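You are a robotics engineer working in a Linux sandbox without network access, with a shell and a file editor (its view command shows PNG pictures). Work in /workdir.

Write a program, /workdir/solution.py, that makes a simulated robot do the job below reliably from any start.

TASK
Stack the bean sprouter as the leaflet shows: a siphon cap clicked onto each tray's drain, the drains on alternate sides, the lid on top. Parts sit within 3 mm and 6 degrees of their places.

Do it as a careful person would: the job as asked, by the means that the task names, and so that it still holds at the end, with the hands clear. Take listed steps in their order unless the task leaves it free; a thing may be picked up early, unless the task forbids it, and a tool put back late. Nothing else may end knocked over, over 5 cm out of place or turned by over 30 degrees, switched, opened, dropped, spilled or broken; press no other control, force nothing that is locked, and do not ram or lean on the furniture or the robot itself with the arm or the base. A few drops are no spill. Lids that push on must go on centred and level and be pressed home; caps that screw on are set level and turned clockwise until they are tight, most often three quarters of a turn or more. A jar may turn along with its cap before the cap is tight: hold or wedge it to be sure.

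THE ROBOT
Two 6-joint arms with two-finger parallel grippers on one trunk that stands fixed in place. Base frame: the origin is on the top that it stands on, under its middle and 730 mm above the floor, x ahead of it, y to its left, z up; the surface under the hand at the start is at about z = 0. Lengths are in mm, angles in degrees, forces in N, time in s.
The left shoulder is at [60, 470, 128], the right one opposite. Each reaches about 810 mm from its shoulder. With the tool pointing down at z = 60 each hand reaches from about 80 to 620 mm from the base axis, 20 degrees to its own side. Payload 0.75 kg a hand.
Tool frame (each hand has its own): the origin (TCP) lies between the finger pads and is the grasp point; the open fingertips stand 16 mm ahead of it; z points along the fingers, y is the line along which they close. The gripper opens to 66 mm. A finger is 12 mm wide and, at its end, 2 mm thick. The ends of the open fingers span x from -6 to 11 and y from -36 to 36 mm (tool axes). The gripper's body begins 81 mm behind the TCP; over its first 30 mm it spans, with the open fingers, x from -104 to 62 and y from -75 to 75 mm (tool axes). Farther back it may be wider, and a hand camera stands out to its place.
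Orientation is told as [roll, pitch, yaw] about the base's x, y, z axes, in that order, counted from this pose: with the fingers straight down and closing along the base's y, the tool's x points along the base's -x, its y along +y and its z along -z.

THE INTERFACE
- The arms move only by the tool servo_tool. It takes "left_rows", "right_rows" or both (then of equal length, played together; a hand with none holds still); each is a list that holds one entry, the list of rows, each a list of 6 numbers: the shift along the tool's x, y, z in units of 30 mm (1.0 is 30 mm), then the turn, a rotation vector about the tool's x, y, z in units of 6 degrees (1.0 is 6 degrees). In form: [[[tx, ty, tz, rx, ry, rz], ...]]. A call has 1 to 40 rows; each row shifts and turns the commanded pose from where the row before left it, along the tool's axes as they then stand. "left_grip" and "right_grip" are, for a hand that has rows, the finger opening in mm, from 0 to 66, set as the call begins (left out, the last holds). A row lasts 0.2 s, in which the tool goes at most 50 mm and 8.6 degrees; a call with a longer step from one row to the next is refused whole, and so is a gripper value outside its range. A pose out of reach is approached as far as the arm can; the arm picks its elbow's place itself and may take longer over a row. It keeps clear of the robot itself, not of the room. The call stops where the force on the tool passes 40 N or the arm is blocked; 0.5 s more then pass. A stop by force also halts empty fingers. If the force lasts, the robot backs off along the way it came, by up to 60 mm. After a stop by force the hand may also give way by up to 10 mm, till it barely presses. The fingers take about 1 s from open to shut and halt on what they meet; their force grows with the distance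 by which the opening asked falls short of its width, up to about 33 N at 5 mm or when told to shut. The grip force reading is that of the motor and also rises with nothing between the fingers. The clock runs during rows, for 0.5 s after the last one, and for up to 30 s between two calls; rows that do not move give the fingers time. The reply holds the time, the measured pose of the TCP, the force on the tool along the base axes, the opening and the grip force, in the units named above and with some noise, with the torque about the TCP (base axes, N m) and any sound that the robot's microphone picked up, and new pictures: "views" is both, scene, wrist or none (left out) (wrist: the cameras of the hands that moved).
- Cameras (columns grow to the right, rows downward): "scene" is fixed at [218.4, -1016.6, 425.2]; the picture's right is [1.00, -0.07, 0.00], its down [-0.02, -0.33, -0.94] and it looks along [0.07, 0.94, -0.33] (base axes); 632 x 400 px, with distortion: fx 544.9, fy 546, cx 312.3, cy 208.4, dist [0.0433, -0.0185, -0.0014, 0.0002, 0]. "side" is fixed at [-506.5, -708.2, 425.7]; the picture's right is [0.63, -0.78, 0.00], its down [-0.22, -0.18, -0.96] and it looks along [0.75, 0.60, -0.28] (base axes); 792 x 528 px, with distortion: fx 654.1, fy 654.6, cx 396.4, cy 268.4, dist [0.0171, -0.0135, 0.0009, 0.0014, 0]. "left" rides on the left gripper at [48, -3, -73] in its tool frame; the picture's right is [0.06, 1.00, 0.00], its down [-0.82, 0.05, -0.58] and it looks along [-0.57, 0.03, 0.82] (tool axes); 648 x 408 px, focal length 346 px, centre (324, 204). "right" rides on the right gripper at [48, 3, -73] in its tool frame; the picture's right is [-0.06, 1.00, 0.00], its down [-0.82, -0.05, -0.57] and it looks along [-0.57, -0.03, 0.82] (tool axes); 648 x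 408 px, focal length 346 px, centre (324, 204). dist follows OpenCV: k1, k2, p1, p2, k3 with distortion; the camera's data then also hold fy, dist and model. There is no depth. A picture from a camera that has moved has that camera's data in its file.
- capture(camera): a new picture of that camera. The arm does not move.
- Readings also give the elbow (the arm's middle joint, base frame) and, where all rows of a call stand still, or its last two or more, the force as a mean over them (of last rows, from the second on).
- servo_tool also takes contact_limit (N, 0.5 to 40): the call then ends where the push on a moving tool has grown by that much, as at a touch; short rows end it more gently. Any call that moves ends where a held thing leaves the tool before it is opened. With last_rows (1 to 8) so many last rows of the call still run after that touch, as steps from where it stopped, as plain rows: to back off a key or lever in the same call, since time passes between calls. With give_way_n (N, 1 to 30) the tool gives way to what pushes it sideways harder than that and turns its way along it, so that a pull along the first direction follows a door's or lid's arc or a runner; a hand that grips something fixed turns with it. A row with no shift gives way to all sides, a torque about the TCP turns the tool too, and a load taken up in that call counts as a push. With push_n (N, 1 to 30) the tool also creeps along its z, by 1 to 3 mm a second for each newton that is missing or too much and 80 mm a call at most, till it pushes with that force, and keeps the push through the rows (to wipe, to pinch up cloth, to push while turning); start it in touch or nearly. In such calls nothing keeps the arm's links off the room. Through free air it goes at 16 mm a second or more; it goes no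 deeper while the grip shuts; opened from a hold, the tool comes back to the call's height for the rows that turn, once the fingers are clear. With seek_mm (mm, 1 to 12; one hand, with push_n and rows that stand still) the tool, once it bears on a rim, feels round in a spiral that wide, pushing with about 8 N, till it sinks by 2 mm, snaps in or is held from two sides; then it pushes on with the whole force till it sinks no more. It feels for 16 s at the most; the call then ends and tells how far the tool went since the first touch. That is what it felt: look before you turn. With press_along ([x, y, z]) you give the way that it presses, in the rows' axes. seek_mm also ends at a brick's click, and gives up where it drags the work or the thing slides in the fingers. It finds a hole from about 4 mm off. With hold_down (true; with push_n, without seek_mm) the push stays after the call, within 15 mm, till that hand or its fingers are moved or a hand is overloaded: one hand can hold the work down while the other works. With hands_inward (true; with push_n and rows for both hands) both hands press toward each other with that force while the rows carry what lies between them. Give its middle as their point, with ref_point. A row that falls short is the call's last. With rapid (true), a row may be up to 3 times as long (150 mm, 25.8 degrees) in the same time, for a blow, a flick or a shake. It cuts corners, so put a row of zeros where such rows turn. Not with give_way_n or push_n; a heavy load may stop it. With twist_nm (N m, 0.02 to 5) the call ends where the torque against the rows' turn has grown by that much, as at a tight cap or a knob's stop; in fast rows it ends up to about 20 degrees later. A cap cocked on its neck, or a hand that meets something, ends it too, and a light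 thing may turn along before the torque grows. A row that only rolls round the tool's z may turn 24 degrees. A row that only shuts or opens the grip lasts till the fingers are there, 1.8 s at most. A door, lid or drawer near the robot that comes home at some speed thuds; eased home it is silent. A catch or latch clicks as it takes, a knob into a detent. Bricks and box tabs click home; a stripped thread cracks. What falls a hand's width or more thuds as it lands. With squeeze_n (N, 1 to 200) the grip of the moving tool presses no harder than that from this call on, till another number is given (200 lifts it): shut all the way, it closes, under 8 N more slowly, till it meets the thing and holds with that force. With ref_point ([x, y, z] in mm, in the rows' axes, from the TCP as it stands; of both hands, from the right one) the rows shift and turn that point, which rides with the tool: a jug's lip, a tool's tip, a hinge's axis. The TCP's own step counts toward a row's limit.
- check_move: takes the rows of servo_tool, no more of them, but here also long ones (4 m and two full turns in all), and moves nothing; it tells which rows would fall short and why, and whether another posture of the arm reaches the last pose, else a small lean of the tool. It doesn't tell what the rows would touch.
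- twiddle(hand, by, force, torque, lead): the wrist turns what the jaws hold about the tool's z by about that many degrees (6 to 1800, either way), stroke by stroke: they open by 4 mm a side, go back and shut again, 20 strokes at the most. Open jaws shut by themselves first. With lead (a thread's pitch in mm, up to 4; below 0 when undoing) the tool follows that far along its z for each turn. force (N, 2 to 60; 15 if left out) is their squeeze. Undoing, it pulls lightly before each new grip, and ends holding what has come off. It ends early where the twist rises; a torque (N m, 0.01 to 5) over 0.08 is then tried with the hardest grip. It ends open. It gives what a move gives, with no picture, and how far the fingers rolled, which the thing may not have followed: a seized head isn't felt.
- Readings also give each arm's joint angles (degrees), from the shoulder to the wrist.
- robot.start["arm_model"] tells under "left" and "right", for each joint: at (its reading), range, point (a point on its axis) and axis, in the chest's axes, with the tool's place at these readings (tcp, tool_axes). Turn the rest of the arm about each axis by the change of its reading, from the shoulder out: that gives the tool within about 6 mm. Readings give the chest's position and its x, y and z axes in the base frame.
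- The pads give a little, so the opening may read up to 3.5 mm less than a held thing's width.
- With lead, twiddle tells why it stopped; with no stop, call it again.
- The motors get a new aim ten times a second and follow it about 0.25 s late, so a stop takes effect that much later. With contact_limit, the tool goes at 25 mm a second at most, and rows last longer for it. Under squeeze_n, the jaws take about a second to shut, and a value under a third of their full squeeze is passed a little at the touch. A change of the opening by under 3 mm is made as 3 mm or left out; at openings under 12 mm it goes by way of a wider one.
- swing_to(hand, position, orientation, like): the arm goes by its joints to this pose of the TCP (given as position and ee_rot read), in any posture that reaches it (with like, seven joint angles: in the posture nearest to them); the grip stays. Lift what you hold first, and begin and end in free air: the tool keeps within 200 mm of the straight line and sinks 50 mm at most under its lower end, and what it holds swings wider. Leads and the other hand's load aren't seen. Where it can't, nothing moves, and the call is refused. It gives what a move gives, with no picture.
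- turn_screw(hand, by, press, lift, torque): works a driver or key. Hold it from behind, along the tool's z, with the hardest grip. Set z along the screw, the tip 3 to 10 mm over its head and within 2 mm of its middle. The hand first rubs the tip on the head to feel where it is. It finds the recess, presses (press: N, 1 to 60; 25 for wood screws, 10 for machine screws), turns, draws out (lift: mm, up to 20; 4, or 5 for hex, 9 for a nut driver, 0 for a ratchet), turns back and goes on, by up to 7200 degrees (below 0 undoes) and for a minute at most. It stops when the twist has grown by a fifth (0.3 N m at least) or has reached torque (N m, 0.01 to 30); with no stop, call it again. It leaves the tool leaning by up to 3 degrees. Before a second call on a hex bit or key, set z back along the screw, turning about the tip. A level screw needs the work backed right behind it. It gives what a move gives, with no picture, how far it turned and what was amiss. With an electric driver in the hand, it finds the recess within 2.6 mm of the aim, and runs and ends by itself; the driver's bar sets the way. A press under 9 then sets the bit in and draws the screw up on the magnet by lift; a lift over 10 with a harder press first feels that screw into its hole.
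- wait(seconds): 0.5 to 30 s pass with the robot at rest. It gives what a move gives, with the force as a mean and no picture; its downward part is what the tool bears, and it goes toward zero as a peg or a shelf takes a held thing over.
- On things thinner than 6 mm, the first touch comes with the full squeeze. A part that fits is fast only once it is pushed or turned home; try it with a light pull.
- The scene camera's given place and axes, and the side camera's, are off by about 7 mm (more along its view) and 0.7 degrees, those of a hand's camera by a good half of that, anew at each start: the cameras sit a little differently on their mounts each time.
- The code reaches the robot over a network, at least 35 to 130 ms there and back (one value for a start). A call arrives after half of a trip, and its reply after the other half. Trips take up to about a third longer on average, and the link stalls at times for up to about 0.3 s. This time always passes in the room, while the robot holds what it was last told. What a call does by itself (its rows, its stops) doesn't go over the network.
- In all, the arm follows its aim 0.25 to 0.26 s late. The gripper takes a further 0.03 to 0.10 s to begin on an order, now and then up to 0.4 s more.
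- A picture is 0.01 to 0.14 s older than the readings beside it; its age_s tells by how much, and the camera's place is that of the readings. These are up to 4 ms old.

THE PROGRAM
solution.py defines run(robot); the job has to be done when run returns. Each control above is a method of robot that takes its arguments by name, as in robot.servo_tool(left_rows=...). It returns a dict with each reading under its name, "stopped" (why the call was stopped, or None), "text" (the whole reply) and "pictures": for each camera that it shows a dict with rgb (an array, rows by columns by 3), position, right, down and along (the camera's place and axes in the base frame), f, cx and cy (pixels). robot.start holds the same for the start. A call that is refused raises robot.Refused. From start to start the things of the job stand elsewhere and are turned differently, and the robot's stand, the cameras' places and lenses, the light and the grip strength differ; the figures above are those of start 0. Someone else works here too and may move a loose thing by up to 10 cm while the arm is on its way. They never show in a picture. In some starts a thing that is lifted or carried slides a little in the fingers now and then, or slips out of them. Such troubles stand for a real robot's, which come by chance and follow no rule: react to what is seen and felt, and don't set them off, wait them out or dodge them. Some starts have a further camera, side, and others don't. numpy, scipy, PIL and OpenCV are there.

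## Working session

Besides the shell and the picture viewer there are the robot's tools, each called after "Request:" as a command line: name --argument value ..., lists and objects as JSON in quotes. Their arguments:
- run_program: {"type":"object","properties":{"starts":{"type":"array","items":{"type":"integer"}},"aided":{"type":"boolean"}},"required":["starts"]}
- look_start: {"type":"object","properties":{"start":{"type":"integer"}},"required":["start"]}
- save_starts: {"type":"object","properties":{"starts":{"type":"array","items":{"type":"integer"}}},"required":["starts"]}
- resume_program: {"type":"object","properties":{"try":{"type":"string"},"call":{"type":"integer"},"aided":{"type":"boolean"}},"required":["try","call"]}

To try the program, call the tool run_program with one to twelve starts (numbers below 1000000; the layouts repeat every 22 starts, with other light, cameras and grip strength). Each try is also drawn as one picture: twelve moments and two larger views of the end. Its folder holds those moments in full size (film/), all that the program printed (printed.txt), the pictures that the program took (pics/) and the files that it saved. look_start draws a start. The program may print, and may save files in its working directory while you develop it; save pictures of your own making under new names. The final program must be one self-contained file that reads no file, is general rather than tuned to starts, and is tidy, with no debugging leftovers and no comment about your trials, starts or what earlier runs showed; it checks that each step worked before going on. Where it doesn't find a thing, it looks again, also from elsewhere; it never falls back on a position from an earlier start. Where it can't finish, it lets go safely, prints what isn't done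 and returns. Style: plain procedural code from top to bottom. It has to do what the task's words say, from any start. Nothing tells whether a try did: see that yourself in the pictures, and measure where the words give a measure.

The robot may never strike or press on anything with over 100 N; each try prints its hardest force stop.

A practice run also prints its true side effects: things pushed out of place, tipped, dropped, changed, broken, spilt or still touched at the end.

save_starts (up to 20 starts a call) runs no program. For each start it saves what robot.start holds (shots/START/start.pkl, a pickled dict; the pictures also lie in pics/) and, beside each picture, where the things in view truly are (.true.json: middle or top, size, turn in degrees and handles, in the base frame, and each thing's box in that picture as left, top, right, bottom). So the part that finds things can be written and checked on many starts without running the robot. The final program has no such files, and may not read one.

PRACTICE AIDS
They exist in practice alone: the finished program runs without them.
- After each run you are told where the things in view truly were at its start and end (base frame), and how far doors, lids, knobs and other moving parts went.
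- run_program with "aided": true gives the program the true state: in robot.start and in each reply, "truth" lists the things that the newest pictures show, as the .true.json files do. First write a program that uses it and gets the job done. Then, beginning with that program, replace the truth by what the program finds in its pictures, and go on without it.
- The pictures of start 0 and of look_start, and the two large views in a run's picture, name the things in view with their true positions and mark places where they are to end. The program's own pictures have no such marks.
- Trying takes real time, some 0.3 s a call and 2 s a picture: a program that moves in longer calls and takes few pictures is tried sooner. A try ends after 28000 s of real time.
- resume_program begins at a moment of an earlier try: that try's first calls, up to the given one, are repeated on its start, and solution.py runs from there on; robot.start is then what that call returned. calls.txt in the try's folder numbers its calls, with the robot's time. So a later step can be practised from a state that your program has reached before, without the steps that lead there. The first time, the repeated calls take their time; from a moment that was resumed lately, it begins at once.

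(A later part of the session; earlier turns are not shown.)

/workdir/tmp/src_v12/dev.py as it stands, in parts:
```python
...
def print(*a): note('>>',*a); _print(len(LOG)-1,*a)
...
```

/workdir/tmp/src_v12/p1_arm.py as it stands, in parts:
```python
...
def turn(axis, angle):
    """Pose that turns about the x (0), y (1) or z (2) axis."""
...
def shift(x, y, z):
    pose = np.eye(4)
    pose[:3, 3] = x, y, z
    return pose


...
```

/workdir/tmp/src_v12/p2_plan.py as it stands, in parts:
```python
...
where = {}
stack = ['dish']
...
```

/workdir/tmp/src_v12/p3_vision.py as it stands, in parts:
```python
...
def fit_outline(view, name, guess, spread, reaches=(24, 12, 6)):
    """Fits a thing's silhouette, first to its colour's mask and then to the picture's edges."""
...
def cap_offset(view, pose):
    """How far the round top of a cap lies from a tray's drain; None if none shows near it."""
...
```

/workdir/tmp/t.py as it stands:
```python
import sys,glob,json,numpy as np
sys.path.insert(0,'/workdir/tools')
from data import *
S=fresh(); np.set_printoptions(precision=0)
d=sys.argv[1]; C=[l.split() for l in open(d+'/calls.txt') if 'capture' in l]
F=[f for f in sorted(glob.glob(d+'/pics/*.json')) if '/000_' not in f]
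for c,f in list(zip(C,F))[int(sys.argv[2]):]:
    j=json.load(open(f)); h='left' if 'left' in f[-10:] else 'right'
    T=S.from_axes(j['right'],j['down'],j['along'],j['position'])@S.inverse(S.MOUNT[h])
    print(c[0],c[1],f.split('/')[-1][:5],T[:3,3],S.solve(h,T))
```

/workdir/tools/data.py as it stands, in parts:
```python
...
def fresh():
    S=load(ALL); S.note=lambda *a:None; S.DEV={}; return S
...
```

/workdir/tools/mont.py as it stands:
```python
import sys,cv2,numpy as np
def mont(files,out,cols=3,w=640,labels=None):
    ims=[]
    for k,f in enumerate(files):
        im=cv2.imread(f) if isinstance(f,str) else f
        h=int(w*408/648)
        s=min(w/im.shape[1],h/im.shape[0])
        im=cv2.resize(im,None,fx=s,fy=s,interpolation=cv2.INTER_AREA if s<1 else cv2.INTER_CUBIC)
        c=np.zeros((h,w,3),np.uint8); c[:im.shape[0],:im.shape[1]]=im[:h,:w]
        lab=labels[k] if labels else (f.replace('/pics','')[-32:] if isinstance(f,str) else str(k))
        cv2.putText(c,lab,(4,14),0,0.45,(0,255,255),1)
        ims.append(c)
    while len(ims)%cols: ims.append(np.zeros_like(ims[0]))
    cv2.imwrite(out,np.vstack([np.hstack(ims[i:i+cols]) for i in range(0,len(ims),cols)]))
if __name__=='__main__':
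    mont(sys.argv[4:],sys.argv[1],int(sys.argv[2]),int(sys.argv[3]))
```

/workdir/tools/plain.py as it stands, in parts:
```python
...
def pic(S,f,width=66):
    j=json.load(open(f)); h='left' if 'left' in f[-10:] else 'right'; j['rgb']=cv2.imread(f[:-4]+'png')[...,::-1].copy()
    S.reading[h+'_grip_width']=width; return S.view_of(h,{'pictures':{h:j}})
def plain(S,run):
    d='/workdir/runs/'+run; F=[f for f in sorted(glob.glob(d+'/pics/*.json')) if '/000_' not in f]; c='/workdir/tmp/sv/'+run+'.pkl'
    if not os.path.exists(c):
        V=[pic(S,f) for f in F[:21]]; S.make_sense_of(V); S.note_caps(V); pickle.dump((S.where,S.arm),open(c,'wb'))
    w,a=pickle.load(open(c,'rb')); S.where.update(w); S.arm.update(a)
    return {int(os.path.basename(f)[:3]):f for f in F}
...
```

```bash
cd /workdir && export OMP_NUM_THREADS=1; cmp solution.py tmp/final_051.py && cmp solution.py runs/051_start217/solution.py && echo "solution.py is the tried file"; python3 tmp/t.py runs/051_start217 22 | tail -32
```

```text
solution.py is the tried file
307 696.2 351_l [414. 140. 260.] [-32.  33.  40. -30. 112.  91.]
310 700.6 354_l [414. 140. 260.] [-32.  33.  40. -30. 112.  91.]
315 722.9 359_r [ 172. -215.   95.] [ 88. -10. 134. -37.  60. 109.]
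318 732.5 363_r [ 251. -206.   59.] [ 52.   2. 122.   3.  54. -28.]
322 743.1 367_r [ 223. -306.  260.] [ 33. -35. 117.  14.  82. -42.]
324 752.1 369_r [ 220. -115.  259.] [ 70.  16.  64.  -9. 114. 142.]
327 765.9 373_r [ 354. -207.  257.] [  35.   17.   64.   15.  113. -141.]
331 782.4 377_r [ 220. -209.   94.] [ 50. -20. 144.  30.  28. -48.]
335 795.8 381_r [ 240. -140.   58.] [ 59.   4. 122.   7.  39. 163.]
344 813.8 391_r [ 251. -141.   52.] [ 52.  18. 103.  16.  68.  47.]
353 830.9 400_r [ 241. -147.   49.] [ 82.  12. 124. -56.  55. 122.]
364 850.6 411_r [ 263. -135.   52.] [43. 33. 88. 33. 93. 35.]
373 869.3 421_r [ 247. -143.   60.] [ 59.  11. 110.   2.  59. 119.]
382 880.0 430_r [ 246. -144.   51.] [ 59.  12. 111.   2.  57. 120.]
384 885.4 432_r [240.  17. 225.] [ 70.  37.  35.  -0. 107.  76.]
398 917.3 447_l [239.  14. 223.] [-69.  29.  49.   1. 102. -56.]
410 942.4 459_r [ 230. -424.  222.] [  8. -43. 127.   7.  85. -22.]
413 952.1 463_r [ 311. -375.   78.] [ 27. -20. 143. -14.  40.  43.]
423 964.1 473_l [330. 168. 327.] [-43.   9.  60. -11. 105.  57.]
425 970.5 475_l [331. 167. 327.] [-43.   9.  60. -11. 105.  57.]
429 973.7 479_l [330. 167. 327.] [-43.   9.  60. -11. 105.  57.]
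432 976.0 482_l [330. 167. 327.] [-43.   9.  60. -11. 105.  57.]
434 978.1 484_l [330. 167. 327.] [-43.   9.  60. -11. 105.  57.]
437 995.2 487_l [330. 167. 326.] [-43.   9.  60. -11. 105.  57.]
438 995.6 488_l [330. 166. 326.] [-43.   9.  60. -11. 105.  57.]
440 997.3 490_l [330. 166. 326.] [-43.   9.  60. -11. 105.  57.]
463 1020.6 514_l [331. 166. 325.] [-43.   9.  60. -11. 105.  57.]
465 1023.0 516_l [331. 166. 325.] [-43.   9.  60. -11. 105.  57.]
490 1047.8 541_l [331. 166. 325.] [-43.   9.  60. -11. 105.  57.]
492 1050.2 543_l [331. 166. 325.] [-43.   9.  60. -11. 105.  57.]
515 1073.2 567_l [331. 166. 325.] [-43.   9.  60. -11. 105.  57.]
518 1078.8 570_l [331. 166. 324.] [-43.   9.  60. -11. 105.  57.]
```

View /workdir/runs/051_start217/film.png

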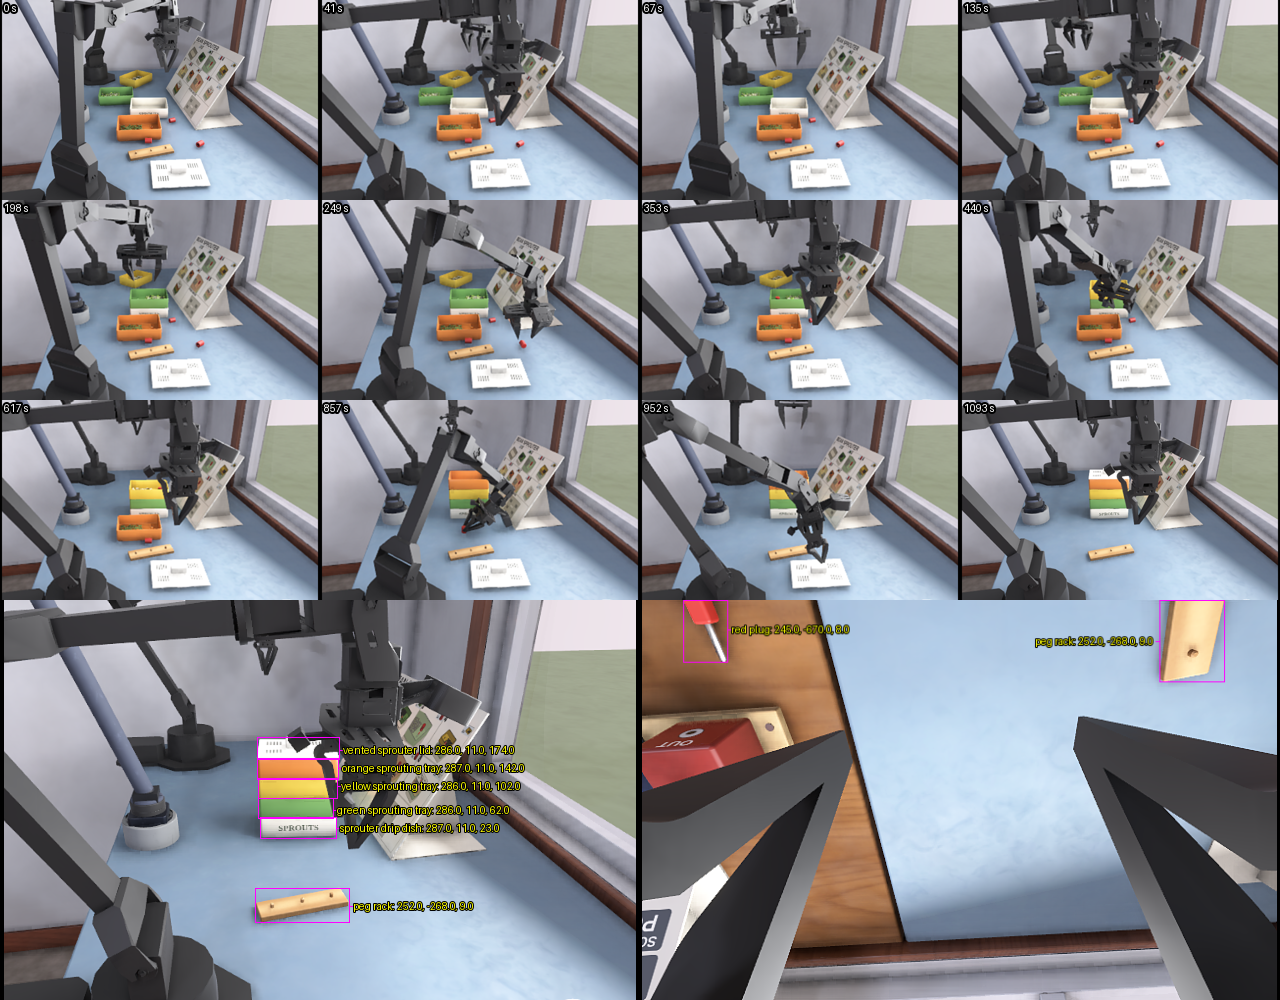

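```bash
cd /workdir && export OMP_NUM_THREADS=1; P=runs/051_start217/pics; python3 tools/mont.py tmp/a.png 2 648 $P/432_right.png $P/447_left.png $P/473_left.png $P/475_left.png; cat > tmp/t5.py <<'E'
import sys; sys.path.insert(0,'/workdir/tools')
from plain import *
S=fresh(); F=plain(S,'051_start217')
v=pic(S,F[473]); g=S.shift(287,11,119)@S.turn(2,173)
for i,n in enumerate(S.TRAYS): S.where[n]=S.shift(287,11,39+40*i)@S.turn(2,173+180*i); S.stack.append(n)
f=S.fit_outline(v,'orange',g,(8,8,3,.15,.15,5),(40,24,12,6)); print('tray match',f['match'],'cap top off the drain',S.cap_offset(v,f['pose']))
E
python3 tmp/t5.py
```

```text
tray match 0.8148148148148148 cap top off the drain [-1.   -2.25  0.  ]
```

View /workdir/tmp/a.png

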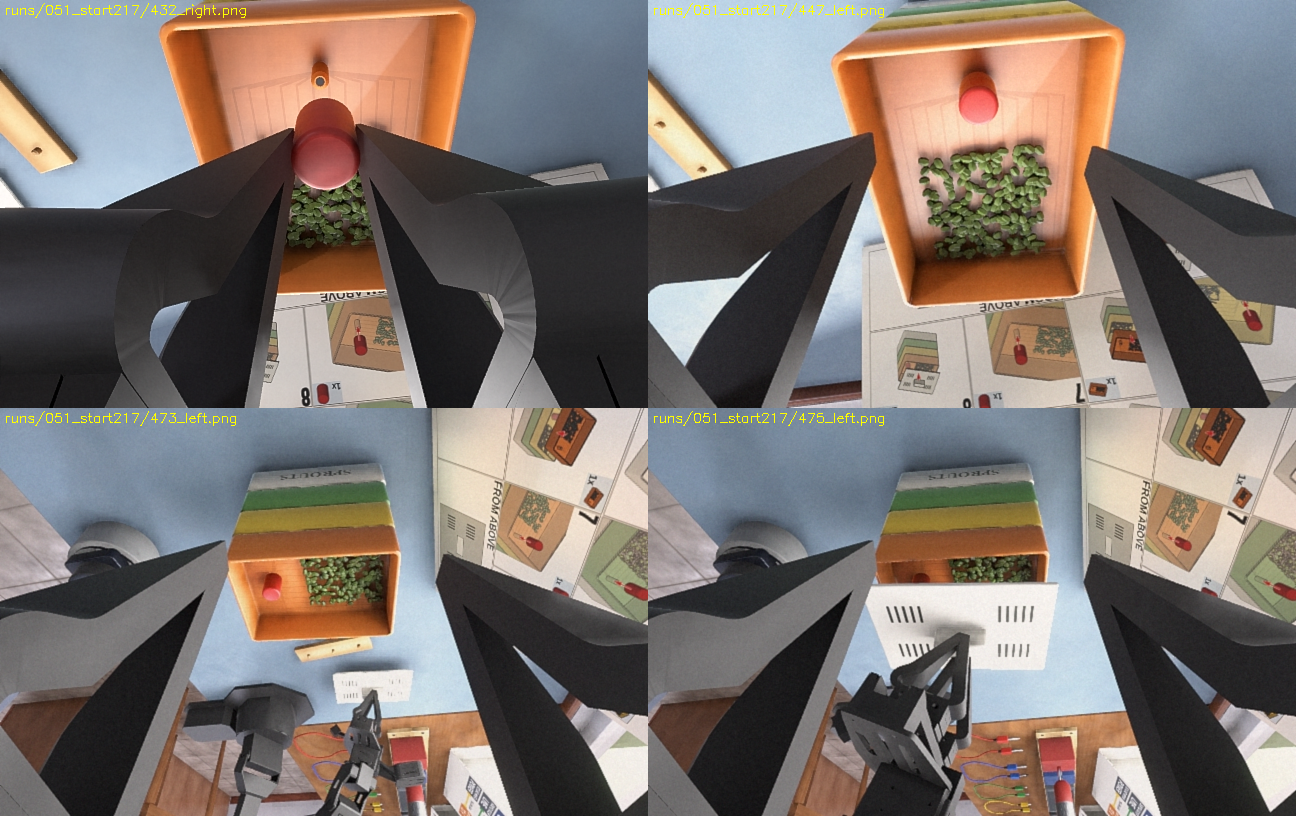

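```bash
cd /workdir && export OMP_NUM_THREADS=1; for s in 216 218 221 222; do echo "== $s"; python3 tmp/t.py runs/051_start$s 21 | awk '{printf "%s:%s(%s %s %s %s) ", $1,$3,$4,$5,$6,$7}' | sed 's/\[//g; s/\.[] ]/ /g; s/  */ /g; s/ [-0-9]*)/)/g' | cut -c1-2600; echo; done
```

```text
== 216
48:064_l(245 241 227 -44.) 51:068_l(137 150 90 -76.) 59:077_r(405 -99 182) 61:080_r(405 -98 182) 65:084_r(405 -98 181) 67:086_r(405 -98 181) 70:089_r(405 -98 181) 73:093_r(405 -98 180) 76:097_r(405 -98 180) 81:104_r(226 -97 96) 84:107_r(154 -82 53) 94:118_r(160 -86 45) 103:129_r(158 -92 53) 113:140_r(129 -96 47) 123:152_r(132 -85 62) 133:162_r(133 -89 50) 135:164_r(231 22 144 71.) 147:177_r(231 22 135 71.) 158:190_l(237 417 243 -16.) 161:193_l(271 457 90) 169:202_r(400 -98 221) 172:205_r(400 -98 220) 176:209_r(400 -98 220) 179:212_r(400 -98 220) 181:214_r(400 -98 220) 184:218_r(400 -97 218) 187:221_r(400 -97 218) 192:227_r( 52 -196 94) 195:231_r( 91 -262 52) 204:240_r( 127 -238 48) 213:250_r( 128 -237 53) 223:261_r( 136 -240 51) 232:270_r( 133 -239 60) 241:280_r( 131 -237 51) 244:283_r(313 24 183) 261:301_l(310 25 178 -61.) 273:314_r( 285 -239 223) 276:318_r( 310 -203 90) 284:326_l(272 180 294 -47.) 292:335_r( 279 -244 248) 294:337_r(233 -77 249) 297:340_r( 342 -134 269) 301:345_r( 214 -204 224) 304:348_r( 316 -229 88) 312:356_l(273 179 292 -47.) 314:358_l(273 179 292 -47.) 318:362_l(273 179 292 -47.) 321:365_l(273 179 292 -47.) 323:367_l(274 179 292 -47.) 326:371_l(274 178 291 -47.) 329:374_l(274 178 291 -47.) 335:380_r( 288 -303 97) 339:385_r( 214 -333 51) 349:395_r( 217 -355 44) 358:405_r( 224 -350 58) 369:416_r( 214 -349 50) 377:425_r( 217 -356 58) 387:435_r( 217 -352 49) 389:437_r(232 20 225) 403:452_l(223 17 214 -70.) 415:464_r( 295 -439 239) 418:467_r( 340 -432 77) 432:482_r( 300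 -439 265) 434:484_r( 435 -459 250) 437:487_r( 386 -347 249) 440:491_r( 248 -464 220) 443:494_r( 340 -437 79) 451:502_l(269 182 325 -49.) 453:504_l(269 182 324 -49.) 457:508_l(269 182 324 -49.) 462:513_l(269 181 324 -49.) 464:515_l(269 181 324 -49.) 467:519_l(270 181 324 -49.) 468:520_l(270 181 324 -49.) 470:522_l(270 181 324 -49.) 490:542_l(270 181 323 -49.) 493:545_l(270 181 323 -49.) 

== 218
48:064_l(272 327 224 -29.) 51:068_l(206 205 92 -63.) 61:079_r( 189 -163 208) 64:083_r( 189 -163 207) 67:086_r( 189 -163 207) 69:088_r( 189 -163 207) 72:091_r( 189 -163 207) 75:095_r( 189 -163 207) 80:102_r( 374 -166 106) 84:107_r( 423 -228 51) 94:119_r( 432 -242 45) 103:129_r( 414 -232 47) 112:139_r( 435 -218 61) 121:149_r( 432 -241 58) 128:156_r( 432 -232 47) 131:160_r(234 -12 140) 145:175_r(231 -11 134) 157:188_l(291 445 226) 160:191_l(339 413 91 -13.) 170:202_r( 193 -165 246) 172:204_r( 193 -165 246) 176:209_r( 193 -165 246) 184:217_r( 193 -165 246) 186:219_r( 193 -165 246) 189:223_r( 193 -165 245) 192:226_r( 193 -165 245) 197:232_r( 329 -304 103) 200:235_r( 403 -303 63) 211:247_r( 409 -326 47) 220:256_r( 399 -324 59) 228:265_r( 400 -326 48) 230:267_r(150 -4 179 81.) 242:279_r(150 -6 183 81.) 254:292_r(146 -5 173 81.) 266:305_r( 262 -242 220) 269:308_r( 286 -202 90) 277:317_l(232 146 292 -56.) 279:319_l(232 146 292 -56.) 283:323_l(232 146 292 -56.) 290:330_l(232 146 292 -56.) 292:332_l(232 146 292 -56.) 295:335_l(232 146 291 -56.) 298:339_l(232 145 291 -56.) 303:344_r( 252 -290 104) 306:347_r( 324 -324 54) 314:356_r( 343 -349 52) 324:367_r( 350 -344 62) 334:377_r( 347 -360 48) 343:387_r( 340 -354 60) 351:395_r( 344 -357 51) 353:397_r(231 -15 223) 368:413_r(229 -10 214) 379:424_r( 222 -463 243) 382:427_r( 265 -450 76) 391:437_l(318 124 294 -44.) 404:450_r( 217 -104 362) 406:453_r(118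 -80 368) 408:455_r( 169 -109 365) 411:458_r( 226 -470 243) 414:461_r( 263 -455 78) 422:469_l(238 175 293 -50.) 424:471_l(238 174 293 -50.) 428:476_l(238 174 292 -50.) 437:485_l(238 174 292 -50.) 439:487_l(238 174 292 -50.) 442:490_l(238 174 292 -50.) 443:491_l(238 174 292 -50.) 445:493_l(238 174 292 -50.) 464:513_l(239 173 291 -50.) 466:515_l(239 173 291 -50.) 493:542_l(239 173 291 -50.) 495:544_l(239 173 291 -50.) 502:552_r(231 -95 248) 504:554_r(150 -2 269) 506:556_r(141 -98 246) 509:559_r( 185 -105 386) 512:562_r(191 -7 233) 522:573_l(321 132 291 -43.) 524:575_l(321 132 291 -43.) 528:579_l(321 132 291 -43.) 531:582_l(321 132 291 -43.) 533:584_l(321 132 291 -43.) 536:587_l(321 131 290 -43.) 537:588_l(321 131 290 -43.) 539:590_l(321 131 290 -43.) 560:612_l(322 131 289 -43.) 563:615_l(322 131 289 -43.) 

== 221
48:063_l(286 220 245 -52.) 51:067_l(312 225 89 -45.) 61:078_r( 355 -129 181) 64:082_r( 355 -128 180) 68:086_r( 355 -128 180) 70:088_r( 355 -128 180) 72:090_r( 355 -128 180) 75:094_r( 355 -128 179) 78:098_r( 355 -128 179) 84:106_r( 331 -124 90) 87:109_r(374 -55 53 53.) 97:121_r( 337 -120 45) 106:131_r( 335 -120 55) 116:143_r( 368 -121 52) 125:153_r( 365 -116 59) 134:163_r( 367 -118 50) 137:166_r(177 6 142) 140:170_r( 370 -118 52) 142:172_r(184 5 151 76.) 154:185_r(187 6 137 75.) 167:199_l(275 437 224 -10.) 170:202_l(398 445 90) 183:216_l(332 418 268 -13.) 185:219_l(434 328 250) 188:222_l(456 452 247) 191:226_l(328 421 243 -13.) 194:229_l(339 358 90 -23.) 208:245_l(329 418 267 -13.) 210:247_l(432 328 253) 213:251_l(452 453 246) 216:254_l(386 438 243 -10.) 219:258_l(391 449 91) 229:268_r( 222 -158 249) 231:270_r( 222 -158 249) 235:274_r( 222 -158 249) 244:283_r( 221 -158 249) 246:286_r( 221 -158 249) 249:289_r( 221 -158 248) 252:292_r( 221 -158 248) 258:299_r( 245 -375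 101) 261:302_r( 179 -359 63) 273:315_r( 224 -354 56) 282:324_r( 215 -352 61) 290:332_r( 212 -354 52) 292:335_r(268 -20 186 65.) 303:346_r(271 -18 175 65.) 317:361_r( 177 -252 223) 320:364_r( 161 -211 89) 328:372_l(273 149 285 -50.) 330:374_l(273 149 285 -50.) 334:378_l(273 149 285 -51.) 341:386_l(273 149 285 -51.) 343:388_l(273 149 285 -51.) 346:391_l(273 149 284 -51.) 349:394_l(273 149 284 -51.) 354:400_r( 270 -294 130) 357:403_r( 311 -284 62) 365:411_r( 335 -301 48) 375:422_r( 339 -293 58) 384:431_r( 336 -284 55) 393:440_r( 337 -298 60) 403:451_r( 338 -300 52) 406:454_r(179 5 224) 416:464_r(183 6 217) 427:476_r( 268 -454 223) 430:479_r( 367 -447 78) 438:487_l(282 182 288 -43.) 441:490_l(282 182 287 -43.) 445:494_l(282 182 287 -43.) 449:498_l(282 182 287 -43.) 452:501_l(282 182 287 -43.) 453:502_l(282 182 287 -43.) 455:504_l(282 182 287 -43.) 480:530_l(282 181 286 -43.) 483:533_l(282 181 286 -43.) 

== 222
48:064_l(206 149 242 -69.) 51:068_l(179 71 90 -73.) 61:080_r( 361 -153 205) 63:083_r( 361 -153 205) 65:085_r( 361 -153 205) 74:095_r( 361 -152 205) 76:097_r( 361 -153 204) 79:101_r( 361 -153 204) 83:107_r( 362 -152 203) 88:113_r( 362 -152 202) 101:129_l(246 189 225 -51.) 104:132_l(176 73 89 -74.) 112:141_r( 313 -152 233) 114:143_r( 313 -151 233) 118:148_r( 314 -151 232) 119:149_r( 314 -151 232) 121:151_r( 314 -151 232) 124:154_r( 313 -151 232) 127:158_r( 313 -151 232) 133:165_r( 316 -372 91) 137:169_r( 244 -374 54) 147:180_r( 370 -381 48) 156:190_r( 377 -387 47) 166:201_r( 381 -384 42) 175:211_r( 375 -382 58) 183:219_r( 374 -382 48) 185:221_r(216 -75 138 71.) 197:234_r(214 -73 132 70.) 213:251_l(356 345 224 -20.) 216:254_l(383 314 90 -26.) 224:262_r( 358 -154 245) 226:265_r( 358 -153 244) 230:269_r( 358 -153 244) 233:272_r( 358 -153 244) 235:274_r( 358 -153 244) 238:277_r(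 358 -153 243) 241:280_r( 358 -153 243) 246:286_r( 191 -230 94) 250:291_r( 190 -314 53) 261:302_r( 163 -291 47) 271:313_r( 162 -276 54) 283:325_r( 158 -274 47) 292:335_r( 169 -292 60) 300:343_r( 167 -292 48) 303:346_r(274 -15 185) 315:359_r(277 -14 170) 328:373_r( 257 -313 222) 331:376_r( 303 -282 88) 339:384_l(126 60 294 -87.) 341:386_l(126 60 294 -87.) 345:390_l(126 60 293 -87.) 348:393_l(126 60 293 -87.) 351:396_l(126 59 293 -87.) 354:400_l(126 59 292 -87.) 357:403_l(126 59 293 -87.) 362:408_r( 258 -475 88) 366:412_r( 205 -427 48) 378:425_r( 264 -399 51) 387:434_r( 261 -402 55) 397:445_r( 262 -404 47) 406:454_r( 257 -415 58) 414:462_r( 255 -415 50) 417:465_r(211 -77 224) 428:477_r(213 -74 222) 439:488_r(211 -76 212) 453:502_r( 298 -496 239) 456:506_r( 337 -485 75) 464:514_l(296 131 294 -46.) 466:516_l(296 131 294 -46.) 470:520_l(296 131 294 -46.) 474:524_l(296 131 294 -46.) 477:527_l(296 131 294 -46.) 478:528_l(296 131 294 -46.) 480:530_l(296 131 294 -46.) 501:551_l(296 130 293 -46.) 504:555_l(296 130 293 -46.) 
```

```bash
cd /workdir && export OMP_NUM_THREADS=1; R=runs/051_start; python3 tools/mont.py tmp/a.png 4 400 ${R}216/pics/326_left.png ${R}216/pics/335_right.png ${R}216/pics/467_right.png ${R}216/pics/482_right.png ${R}218/pics/437_left.png ${R}218/pics/544_left.png ${R}218/pics/552_right.png ${R}218/pics/615_left.png ${R}221/pics/202_left.png ${R}221/pics/216_left.png ${R}221/pics/229_left.png ${R}221/pics/245_left.png ${R}222/pics/095_right.png ${R}222/pics/101_right.png ${R}222/pics/107_right.png ${R}222/pics/113_right.png
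```

```text
(no output)
```

View /workdir/tmp/a.png

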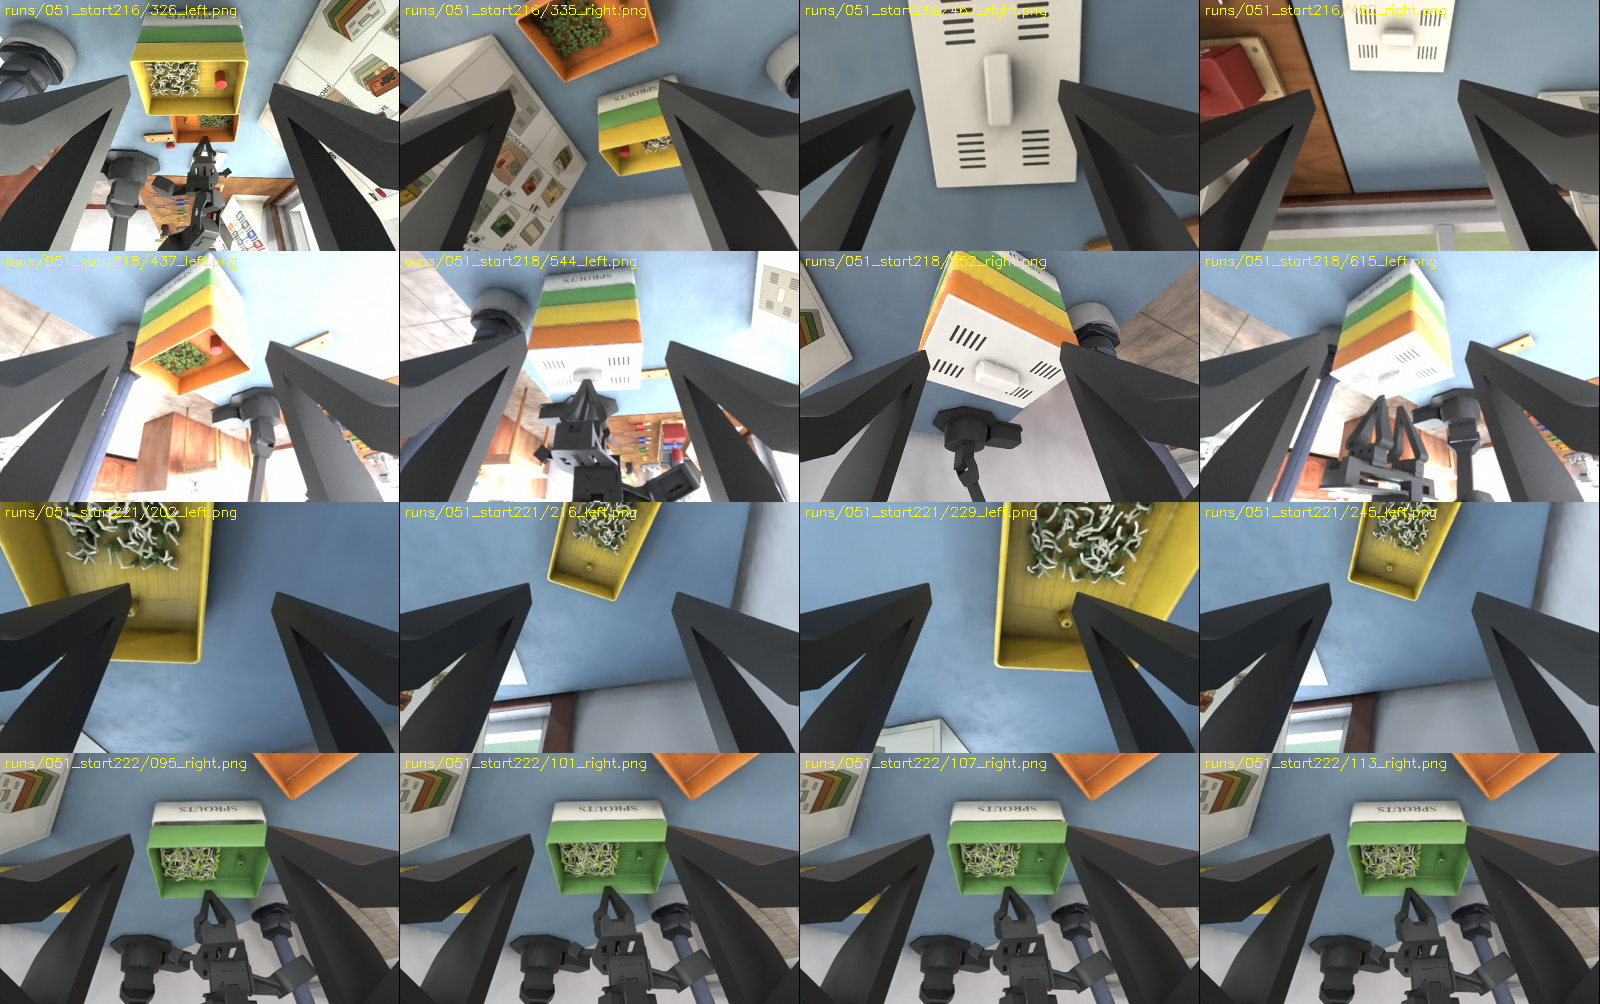

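Request:
run_program --starts '[228,229,230,231,232,233,234,235,236,237]'

```text
start 228: the program ran to its end; ended at 1087 s after 477 calls; force stops 0; side effects: none; picture: runs/052_start228/film.png
truly, at the start (base frame, mm): sprouter drip dish middle [294.0, -15.0, 23.0], turned -91.0 degrees; green sprouting tray middle [110.0, 161.0, 23.0], turned -128.0 degrees; yellow sprouting tray middle [293.0, 415.0, 23.0], turned 166.0 degrees; orange sprouting tray middle [270.0, -168.0, 23.0], turned 1.0 degrees; vented sprouter lid middle [274.0, -460.0, 15.0], turned -127.0 degrees; siphon cap middle [172.0, -44.0, 9.0], turned -96.0 degrees; siphon cap middle [413.0, -317.0, 9.0], turned -7.0 degrees; siphon cap middle [142.0, -243.0, 9.0], turned 9.0 degrees; leaflet middle [543.0, 54.0, 133.0], turned -104.0 degrees; peg rack middle [219.0, -282.0, 9.0], turned -106.0 degrees
truly, at the end (base frame, mm): sprouter drip dish middle [294.0, -15.0, 23.0], turned -91.0 degrees; green sprouting tray middle [294.0, -15.0, 62.0], turned -91.0 degrees; yellow sprouting tray middle [294.0, -14.0, 102.0], turned 89.0 degrees; orange sprouting tray middle [294.0, -14.0, 142.0], turned -91.0 degrees; vented sprouter lid middle [294.0, -15.0, 174.0], turned -91.0 degrees; siphon cap middle [295.0, 31.0, 100.0], turned 119.0 degrees; siphon cap middle [293.0, -60.0, 60.0], turned 88.0 degrees; siphon cap middle [293.0, -59.0, 140.0], turned 100.0 degrees; peg rack middle [221.0, -282.0, 9.0], turned -106.0 degrees; red plug middle [245.0, -670.0, 8.0], turned -90.0 degrees; red lead middle [124.0, -710.0, 3.0]; red plug middle [245.0, -750.0, 8.0], turned -90.0 degrees
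Trying again: the right arm was stopped: the fingers have met something.
The sprouter is stacked.

start 229: the program ran to its end; ended at 898 s after 449 calls; force stops 0; side effects: none; picture: runs/052_start229/film.png
truly, at the start (base frame, mm): sprouter drip dish middle [267.0, -23.0, 23.0], turned 7.0 degrees; green sprouting tray middle [327.0, 175.0, 23.0], turned 108.0 degrees; yellow sprouting tray middle [253.0, 388.0, 23.0], turned -28.0 degrees; orange sprouting tray middle [259.0, -180.0, 23.0], turned -1.0 degrees; vented sprouter lid middle [297.0, -446.0, 15.0], turned 119.0 degrees; siphon cap middle [179.0, -373.0, 9.0], turned -170.0 degrees; siphon cap middle [384.0, -218.0, 9.0], turned -85.0 degrees; siphon cap middle [400.0, -281.0, 9.0], turned 115.0 degrees; leaflet middle [547.0, -21.0, 133.0], turned -97.0 degrees; peg rack middle [278.0, -278.0, 9.0], turned -90.0 degrees
truly, at the end (base frame, mm): sprouter drip dish middle [267.0, -23.0, 23.0], turned 8.0 degrees; green sprouting tray middle [267.0, -24.0, 62.0], turned -172.0 degrees; yellow sprouting tray middle [268.0, -24.0, 102.0], turned 8.0 degrees; orange sprouting tray middle [267.0, -24.0, 142.0], turned -172.0 degrees; vented sprouter lid middle [267.0, -24.0, 174.0], turned -172.0 degrees; siphon cap middle [312.0, -18.0, 100.0], turned -95.0 degrees; peg rack middle [278.0, -278.0, 9.0], turned -90.0 degrees; red plug middle [245.0, -670.0, 8.0], turned -90.0 degrees; red plug middle [245.0, -750.0, 8.0], turned -90.0 degrees; red lead middle [124.0, -710.0, 3.0]
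The sprouter is stacked.

start 230: the program ran to its end; ended at 979 s after 419 calls; force stops 0; side effects: none; picture: runs/052_start230/film.png
truly, at the start (base frame, mm): sprouter drip dish middle [206.0, 13.0, 23.0], turned -119.0 degrees; green sprouting tray middle [212.0, 215.0, 23.0], turned -66.0 degrees; yellow sprouting tray middle [380.0, 437.0, 23.0], turned 82.0 degrees; orange sprouting tray middle [244.0, -170.0, 23.0], turned 90.0 degrees; vented sprouter lid middle [393.0, -419.0, 15.0], turned -101.0 degrees; siphon cap middle [345.0, -234.0, 9.0], turned 27.0 degrees; siphon cap middle [353.0, -125.0, 9.0], turned 134.0 degrees; siphon cap middle [165.0, -346.0, 9.0], turned 99.0 degrees; leaflet middle [502.0, -27.0, 133.0], turned -92.0 degrees; peg rack middle [278.0, -278.0, 9.0], turned -90.0 degrees
truly, at the end (base frame, mm): sprouter drip dish middle [206.0, 13.0, 23.0], turned -119.0 degrees; green sprouting tray middle [206.0, 14.0, 62.0], turned -120.0 degrees; yellow sprouting tray middle [207.0, 14.0, 102.0], turned 60.0 degrees; orange sprouting tray middle [207.0, 15.0, 142.0], turned -120.0 degrees; vented sprouter lid middle [208.0, 16.0, 174.0], turned -120.0 degrees; siphon cap middle [185.0, -24.0, 140.0], turned -53.0 degrees; siphon cap middle [184.0, -25.0, 60.0], turned -71.0 degrees; siphon cap middle [230.0, 53.0, 100.0], turned -44.0 degrees; peg rack middle [278.0, -278.0, 9.0], turned -90.0 degrees; red plug middle [245.0, -670.0, 8.0], turned -90.0 degrees; red lead middle [124.0, -710.0, 3.0]
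Trying again: cap1 is not where it was.
The sprouter is stacked.

start 231: the program ran to its end; ended at 945 s after 454 calls; force stops 0; side effects: none; picture: runs/052_start231/film.png
truly, at the start (base frame, mm): sprouter drip dish middle [194.0, 38.0, 23.0], turned 70.0 degrees; green sprouting tray middle [280.0, 318.0, 23.0], turned -108.0 degrees; yellow sprouting tray middle [464.0, 320.0, 23.0], turned 115.0 degrees; orange sprouting tray middle [314.0, -144.0, 23.0], turned 1.0 degrees; vented sprouter lid middle [362.0, -424.0, 15.0], turned -61.0 degrees; siphon cap middle [162.0, -163.0, 9.0], turned -114.0 degrees; siphon cap middle [334.0, -44.0, 9.0], turned -72.0 degrees; siphon cap middle [274.0, -269.0, 9.0], turned 37.0 degrees; leaflet middle [541.0, -55.0, 133.0], turned -100.0 degrees; peg rack middle [177.0, -288.0, 9.0], turned -56.0 degrees
truly, at the end (base frame, mm): sprouter drip dish middle [195.0, 38.0, 23.0], turned 70.0 degrees; green sprouting tray middle [196.0, 38.0, 62.0], turned -110.0 degrees; yellow sprouting tray middle [195.0, 38.0, 102.0], turned 70.0 degrees; orange sprouting tray middle [195.0, 37.0, 142.0], turned -110.0 degrees; vented sprouter lid middle [195.0, 38.0, 174.0], turned 70.0 degrees; siphon cap middle [211.0, 80.0, 100.0], turned 9.0 degrees; siphon cap middle [180.0, -4.0, 60.0], turned -9.0 degrees; siphon cap middle [180.0, -5.0, 140.0], turned 109.0 degrees; red plug middle [245.0, -670.0, 8.0], turned -90.0 degrees; peg rack middle [177.0, -288.0, 9.0], turned -56.0 degrees; red plug middle [245.0, -750.0, 8.0], turned -90.0 degrees; red lead middle [124.0, -710.0, 3.0]
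The sprouter is stacked.

start 232: the program ran to its end; ended at 1171 s after 527 calls; force stops 0; side effects: none; picture: runs/052_start232/film.png
truly, at the start (base frame, mm): sprouter drip dish middle [187.0, -32.0, 23.0], turned -79.0 degrees; green sprouting tray middle [279.0, 133.0, 23.0], turned 7.0 degrees; yellow sprouting tray middle [273.0, 352.0, 23.0], turned 46.0 degrees; orange sprouting tray middle [288.0, -219.0, 23.0], turned -12.0 degrees; vented sprouter lid middle [269.0, -488.0, 15.0], turned -70.0 degrees; siphon cap middle [173.0, -152.0, 9.0], turned -62.0 degrees; siphon cap middle [176.0, -264.0, 9.0], turned 69.0 degrees; siphon cap middle [136.0, -208.0, 9.0], turned -109.0 degrees; peg rack middle [278.0, -328.0, 9.0], turned -90.0 degrees
truly, at the end (base frame, mm): sprouter drip dish middle [189.0, -33.0, 23.0], turned -80.0 degrees; green sprouting tray middle [189.0, -34.0, 62.0], turned -80.0 degrees; yellow sprouting tray middle [189.0, -34.0, 102.0], turned 100.0 degrees; orange sprouting tray middle [189.0, -34.0, 142.0], turned -80.0 degrees; vented sprouter lid middle [189.0, -33.0, 174.0], turned 99.0 degrees; siphon cap middle [197.0, -78.0, 140.0], turned 100.0 degrees; siphon cap middle [181.0, 10.0, 100.0], turned 58.0 degrees; siphon cap middle [196.0, -78.0, 60.0], turned -128.0 degrees; peg rack middle [278.0, -328.0, 9.0], turned -90.0 degrees; red plug middle [245.0, -720.0, 8.0], turned -90.0 degrees; red lead middle [124.0, -760.0, 3.0]; red plug middle [245.0, -800.0, 8.0], turned -90.0 degrees
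Trying again: green is not where it was.
Trying again: the right arm was stopped: stopped in row 7 (right hand): the held thing left the tool; the commanded pose is now the measured one.
Trying again: the right arm was stopped: stopped in row 7 (right hand): the held thing left the tool; the commanded pose is now the measured one.
Trying again: the right arm was stopped: stopped in row 7 (right hand): the held thing left the tool; the commanded pose is now the measured one.
The sprouter is stacked.

start 233: the program ran to its end; ended at 1024 s after 456 calls; force stops 0; side effects: none; picture: runs/052_start233/film.png
truly, at the start (base frame, mm): sprouter drip dish middle [283.0, -2.0, 23.0], turned -1.0 degrees; green sprouting tray middle [160.0, 188.0, 23.0], turned -102.0 degrees; yellow sprouting tray middle [317.0, 458.0, 23.0], turned 89.0 degrees; orange sprouting tray middle [274.0, -152.0, 23.0], turned -1.0 degrees; vented sprouter lid middle [427.0, -296.0, 15.0], turned -88.0 degrees; siphon cap middle [168.0, -134.0, 9.0], turned 99.0 degrees; siphon cap middle [167.0, -357.0, 9.0], turned -158.0 degrees; siphon cap middle [387.0, -6.0, 9.0], turned -172.0 degrees; leaflet middle [525.0, 107.0, 133.0], turned -87.0 degrees; peg rack middle [278.0, -278.0, 9.0], turned -90.0 degrees
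truly, at the end (base frame, mm): sprouter drip dish middle [282.0, -2.0, 23.0], turned -1.0 degrees; green sprouting tray middle [282.0, -2.0, 62.0], turned 179.0 degrees; yellow sprouting tray middle [282.0, -3.0, 102.0], turned -1.0 degrees; orange sprouting tray middle [282.0, -2.0, 142.0], turned 179.0 degrees; vented sprouter lid middle [282.0, -1.0, 174.0], turned -1.0 degrees; siphon cap middle [327.0, -4.0, 100.0], turned -104.0 degrees; siphon cap middle [237.0, -1.0, 60.0], turned -32.0 degrees; peg rack middle [278.0, -278.0, 9.0], turned -90.0 degrees; red plug middle [245.0, -670.0, 8.0], turned -90.0 degrees; red plug middle [245.0, -750.0, 8.0], turned -90.0 degrees; red lead middle [124.0, -710.0, 3.0]
The sprouter is stacked.

start 234: the program ran to its end; ended at 840 s after 404 calls; force stops 0; side effects: none; picture: runs/052_start234/film.png
truly, at the start (base frame, mm): sprouter drip dish middle [135.0, 14.0, 23.0], turned -99.0 degrees; green sprouting tray middle [275.0, 195.0, 23.0], turned 13.0 degrees; yellow sprouting tray middle [327.0, 379.0, 23.0], turned -161.0 degrees; orange sprouting tray middle [302.0, -149.0, 23.0], turned -5.0 degrees; vented sprouter lid middle [390.0, -444.0, 15.0], turned -115.0 degrees; siphon cap middle [387.0, -317.0, 9.0], turned 146.0 degrees; siphon cap middle [137.0, -264.0, 9.0], turned -5.0 degrees; siphon cap middle [416.0, -264.0, 9.0], turned -49.0 degrees; leaflet middle [500.0, -21.0, 133.0], turned -90.0 degrees; peg rack middle [278.0, -278.0, 9.0], turned -90.0 degrees; red plug middle [245.0, -670.0, 8.0], turned -90.0 degrees
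truly, at the end (base frame, mm): sprouter drip dish middle [137.0, 13.0, 23.0], turned -100.0 degrees; green sprouting tray middle [137.0, 12.0, 62.0], turned -99.0 degrees; yellow sprouting tray middle [138.0, 12.0, 102.0], turned 81.0 degrees; orange sprouting tray middle [138.0, 13.0, 142.0], turned -99.0 degrees; vented sprouter lid middle [138.0, 12.0, 174.0], turned -99.0 degrees; siphon cap middle [145.0, 56.0, 100.0], turned 47.0 degrees; siphon cap middle [130.0, -32.0, 60.0], turned -97.0 degrees; siphon cap middle [131.0, -32.0, 140.0], turned 115.0 degrees; peg rack middle [278.0, -278.0, 9.0], turned -90.0 degrees; red plug middle [245.0, -670.0, 8.0], turned -90.0 degrees; red lead middle [124.0, -710.0, 3.0]
The sprouter is stacked.

start 235: the program ran to its end; ended at 964 s after 462 calls; force stops 0; side effects: none; picture: runs/052_start235/film.png
truly, at the start (base frame, mm): sprouter drip dish middle [258.0, 10.0, 23.0], turned -90.0 degrees; green sprouting tray middle [250.0, 192.0, 23.0], turned -24.0 degrees; yellow sprouting tray middle [317.0, 441.0, 23.0], turned 126.0 degrees; orange sprouting tray middle [266.0, -169.0, 23.0], turned 173.0 degrees; vented sprouter lid middle [370.0, -419.0, 15.0], turned 123.0 degrees; siphon cap middle [170.0, -306.0, 19.0], turned -118.0 degrees; siphon cap middle [151.0, 14.0, 9.0], turned -48.0 degrees; siphon cap middle [378.0, -155.0, 9.0], turned 49.0 degrees; leaflet middle [537.0, -12.0, 133.0], turned -98.0 degrees; peg rack middle [156.0, -292.0, 9.0], turned -100.0 degrees
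truly, at the end (base frame, mm): sprouter drip dish middle [258.0, 10.0, 23.0], turned -89.0 degrees; green sprouting tray middle [257.0, 10.0, 62.0], turned -89.0 degrees; yellow sprouting tray middle [257.0, 10.0, 102.0], turned 91.0 degrees; orange sprouting tray middle [257.0, 10.0, 142.0], turned -90.0 degrees; vented sprouter lid middle [257.0, 11.0, 174.0], turned 91.0 degrees; siphon cap middle [257.0, -35.0, 140.0], turned -78.0 degrees; siphon cap middle [258.0, -35.0, 60.0], turned 1.0 degrees; siphon cap middle [257.0, 55.0, 100.0], turned -92.0 degrees; red plug middle [245.0, -670.0, 8.0], turned -90.0 degrees; peg rack middle [156.0, -292.0, 9.0], turned -100.0 degrees; red plug middle [245.0, -750.0, 8.0], turned -90.0 degrees; red lead middle [124.0, -710.0, 3.0]
The sprouter is stacked.

start 236: the program ran to its end; ended at 1021 s after 461 calls; force stops 0; side effects: none; picture: runs/052_start236/film.png
truly, at the start (base frame, mm): sprouter drip dish middle [213.0, 13.0, 23.0], turned -175.0 degrees; green sprouting tray middle [240.0, 199.0, 23.0], turned 35.0 degrees; yellow sprouting tray middle [259.0, 445.0, 23.0], turned 162.0 degrees; orange sprouting tray middle [291.0, -153.0, 23.0], turned 17.0 degrees; vented sprouter lid middle [267.0, -409.0, 15.0], turned 107.0 degrees; siphon cap middle [174.0, -279.0, 9.0], turned 32.0 degrees; siphon cap middle [338.0, 50.0, 9.0], turned -114.0 degrees; siphon cap middle [387.0, -239.0, 9.0], turned 90.0 degrees; peg rack middle [306.0, -269.0, 9.0], turned -89.0 degrees; leaflet middle [546.0, 42.0, 133.0], turned -74.0 degrees
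truly, at the end (base frame, mm): sprouter drip dish middle [213.0, 15.0, 23.0], turned -173.0 degrees; green sprouting tray middle [213.0, 15.0, 62.0], turned 7.0 degrees; yellow sprouting tray middle [213.0, 15.0, 102.0], turned -173.0 degrees; orange sprouting tray middle [212.0, 14.0, 142.0], turned 7.0 degrees; vented sprouter lid middle [213.0, 15.0, 174.0], turned -173.0 degrees; siphon cap middle [257.0, 21.0, 60.0], turned 155.0 degrees; siphon cap middle [169.0, 10.0, 100.0], turned -5.0 degrees; siphon cap middle [257.0, 20.0, 140.0], turned 159.0 degrees; peg rack middle [305.0, -269.0, 9.0], turned -88.0 degrees; red plug middle [245.0, -670.0, 8.0], turned -90.0 degrees; red plug middle [245.0, -750.0, 8.0], turned -90.0 degrees; red lead middle [124.0, -710.0, 3.0]
The sprouter is stacked.

start 237: the program ran to its end; ended at 990 s after 463 calls; force stops 0; side effects: none; picture: runs/052_start237/film.png
truly, at the start (base frame, mm): sprouter drip dish middle [265.0, 11.0, 23.0], turned -110.0 degrees; green sprouting tray middle [68.0, 167.0, 23.0], turned -156.0 degrees; yellow sprouting tray middle [308.0, 383.0, 23.0], turned -54.0 degrees; orange sprouting tray middle [291.0, -157.0, 23.0], turned 2.0 degrees; vented sprouter lid middle [380.0, -427.0, 15.0], turned -59.0 degrees; siphon cap middle [244.0, -247.0, 9.0], turned 90.0 degrees; siphon cap middle [162.0, -271.0, 9.0], turned 97.0 degrees; siphon cap middle [412.0, -223.0, 9.0], turned -170.0 degrees; leaflet middle [539.0, 36.0, 133.0], turned -87.0 degrees; peg rack middle [274.0, -294.0, 9.0], turned -86.0 degrees
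truly, at the end (base frame, mm): sprouter drip dish middle [266.0, 12.0, 23.0], turned -109.0 degrees; green sprouting tray middle [266.0, 12.0, 62.0], turned -110.0 degrees; yellow sprouting tray middle [267.0, 12.0, 102.0], turned 70.0 degrees; orange sprouting tray middle [268.0, 11.0, 142.0], turned -109.0 degrees; vented sprouter lid middle [267.0, 12.0, 174.0], turned 71.0 degrees; siphon cap middle [253.0, -31.0, 140.0], turned -87.0 degrees; siphon cap middle [282.0, 54.0, 100.0], turned 35.0 degrees; siphon cap middle [251.0, -30.0, 60.0], turned 28.0 degrees; peg rack middle [274.0, -294.0, 9.0], turned -86.0 degrees; red plug middle [245.0, -670.0, 8.0], turned -90.0 degrees; red lead middle [124.0, -710.0, 3.0]
The sprouter is stacked.
```

```bash
cd /workdir; cmp solution.py tmp/final_051.py && echo same; grep -n -E "^import|^from|open\(|pickle|truth|DEV|note\(|debug|TODO|start [0-9]|trial|imwrite|print\(" solution.py; grep -n "#" solution.py
```

```text
same
9:import cv2
10:import numpy as np
11:from scipy.spatial.transform import Rotation
2050:            print('Trying again: %s.' % trouble)
2062:            print('While letting go: %s.' % trouble)
2080:            print('Giving up: %s. Not done: %s.' % (reason, '; '.join(words for words, _, _ in steps[done:])))
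2082:    print('The sprouter is stacked.')
28:# ---------------------------------------------------------------- geometry
95:# ---------------------------------------------------------------- the arms
286:# ---------------------------------------------------------------- the things and the room
488:# ---------------------------------------------------------------- pictures
644:# ---------------------------------------------------------------- outlines of things
860:# ---------------------------------------------------------------- the table from above
917:# ---------------------------------------------------------------- calibration
1042:# ---------------------------------------------------------------- finding the caps
1145:# ---------------------------------------------------------------- moving and looking
1266:# ---------------------------------------------------------------- choosing grasps
1401:# ---------------------------------------------------------------- looking for things
1551:# ---------------------------------------------------------------- taking and letting go
1624:# ---------------------------------------------------------------- trays and lid
1829:# ---------------------------------------------------------------- caps
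2027:# ---------------------------------------------------------------- the job
```

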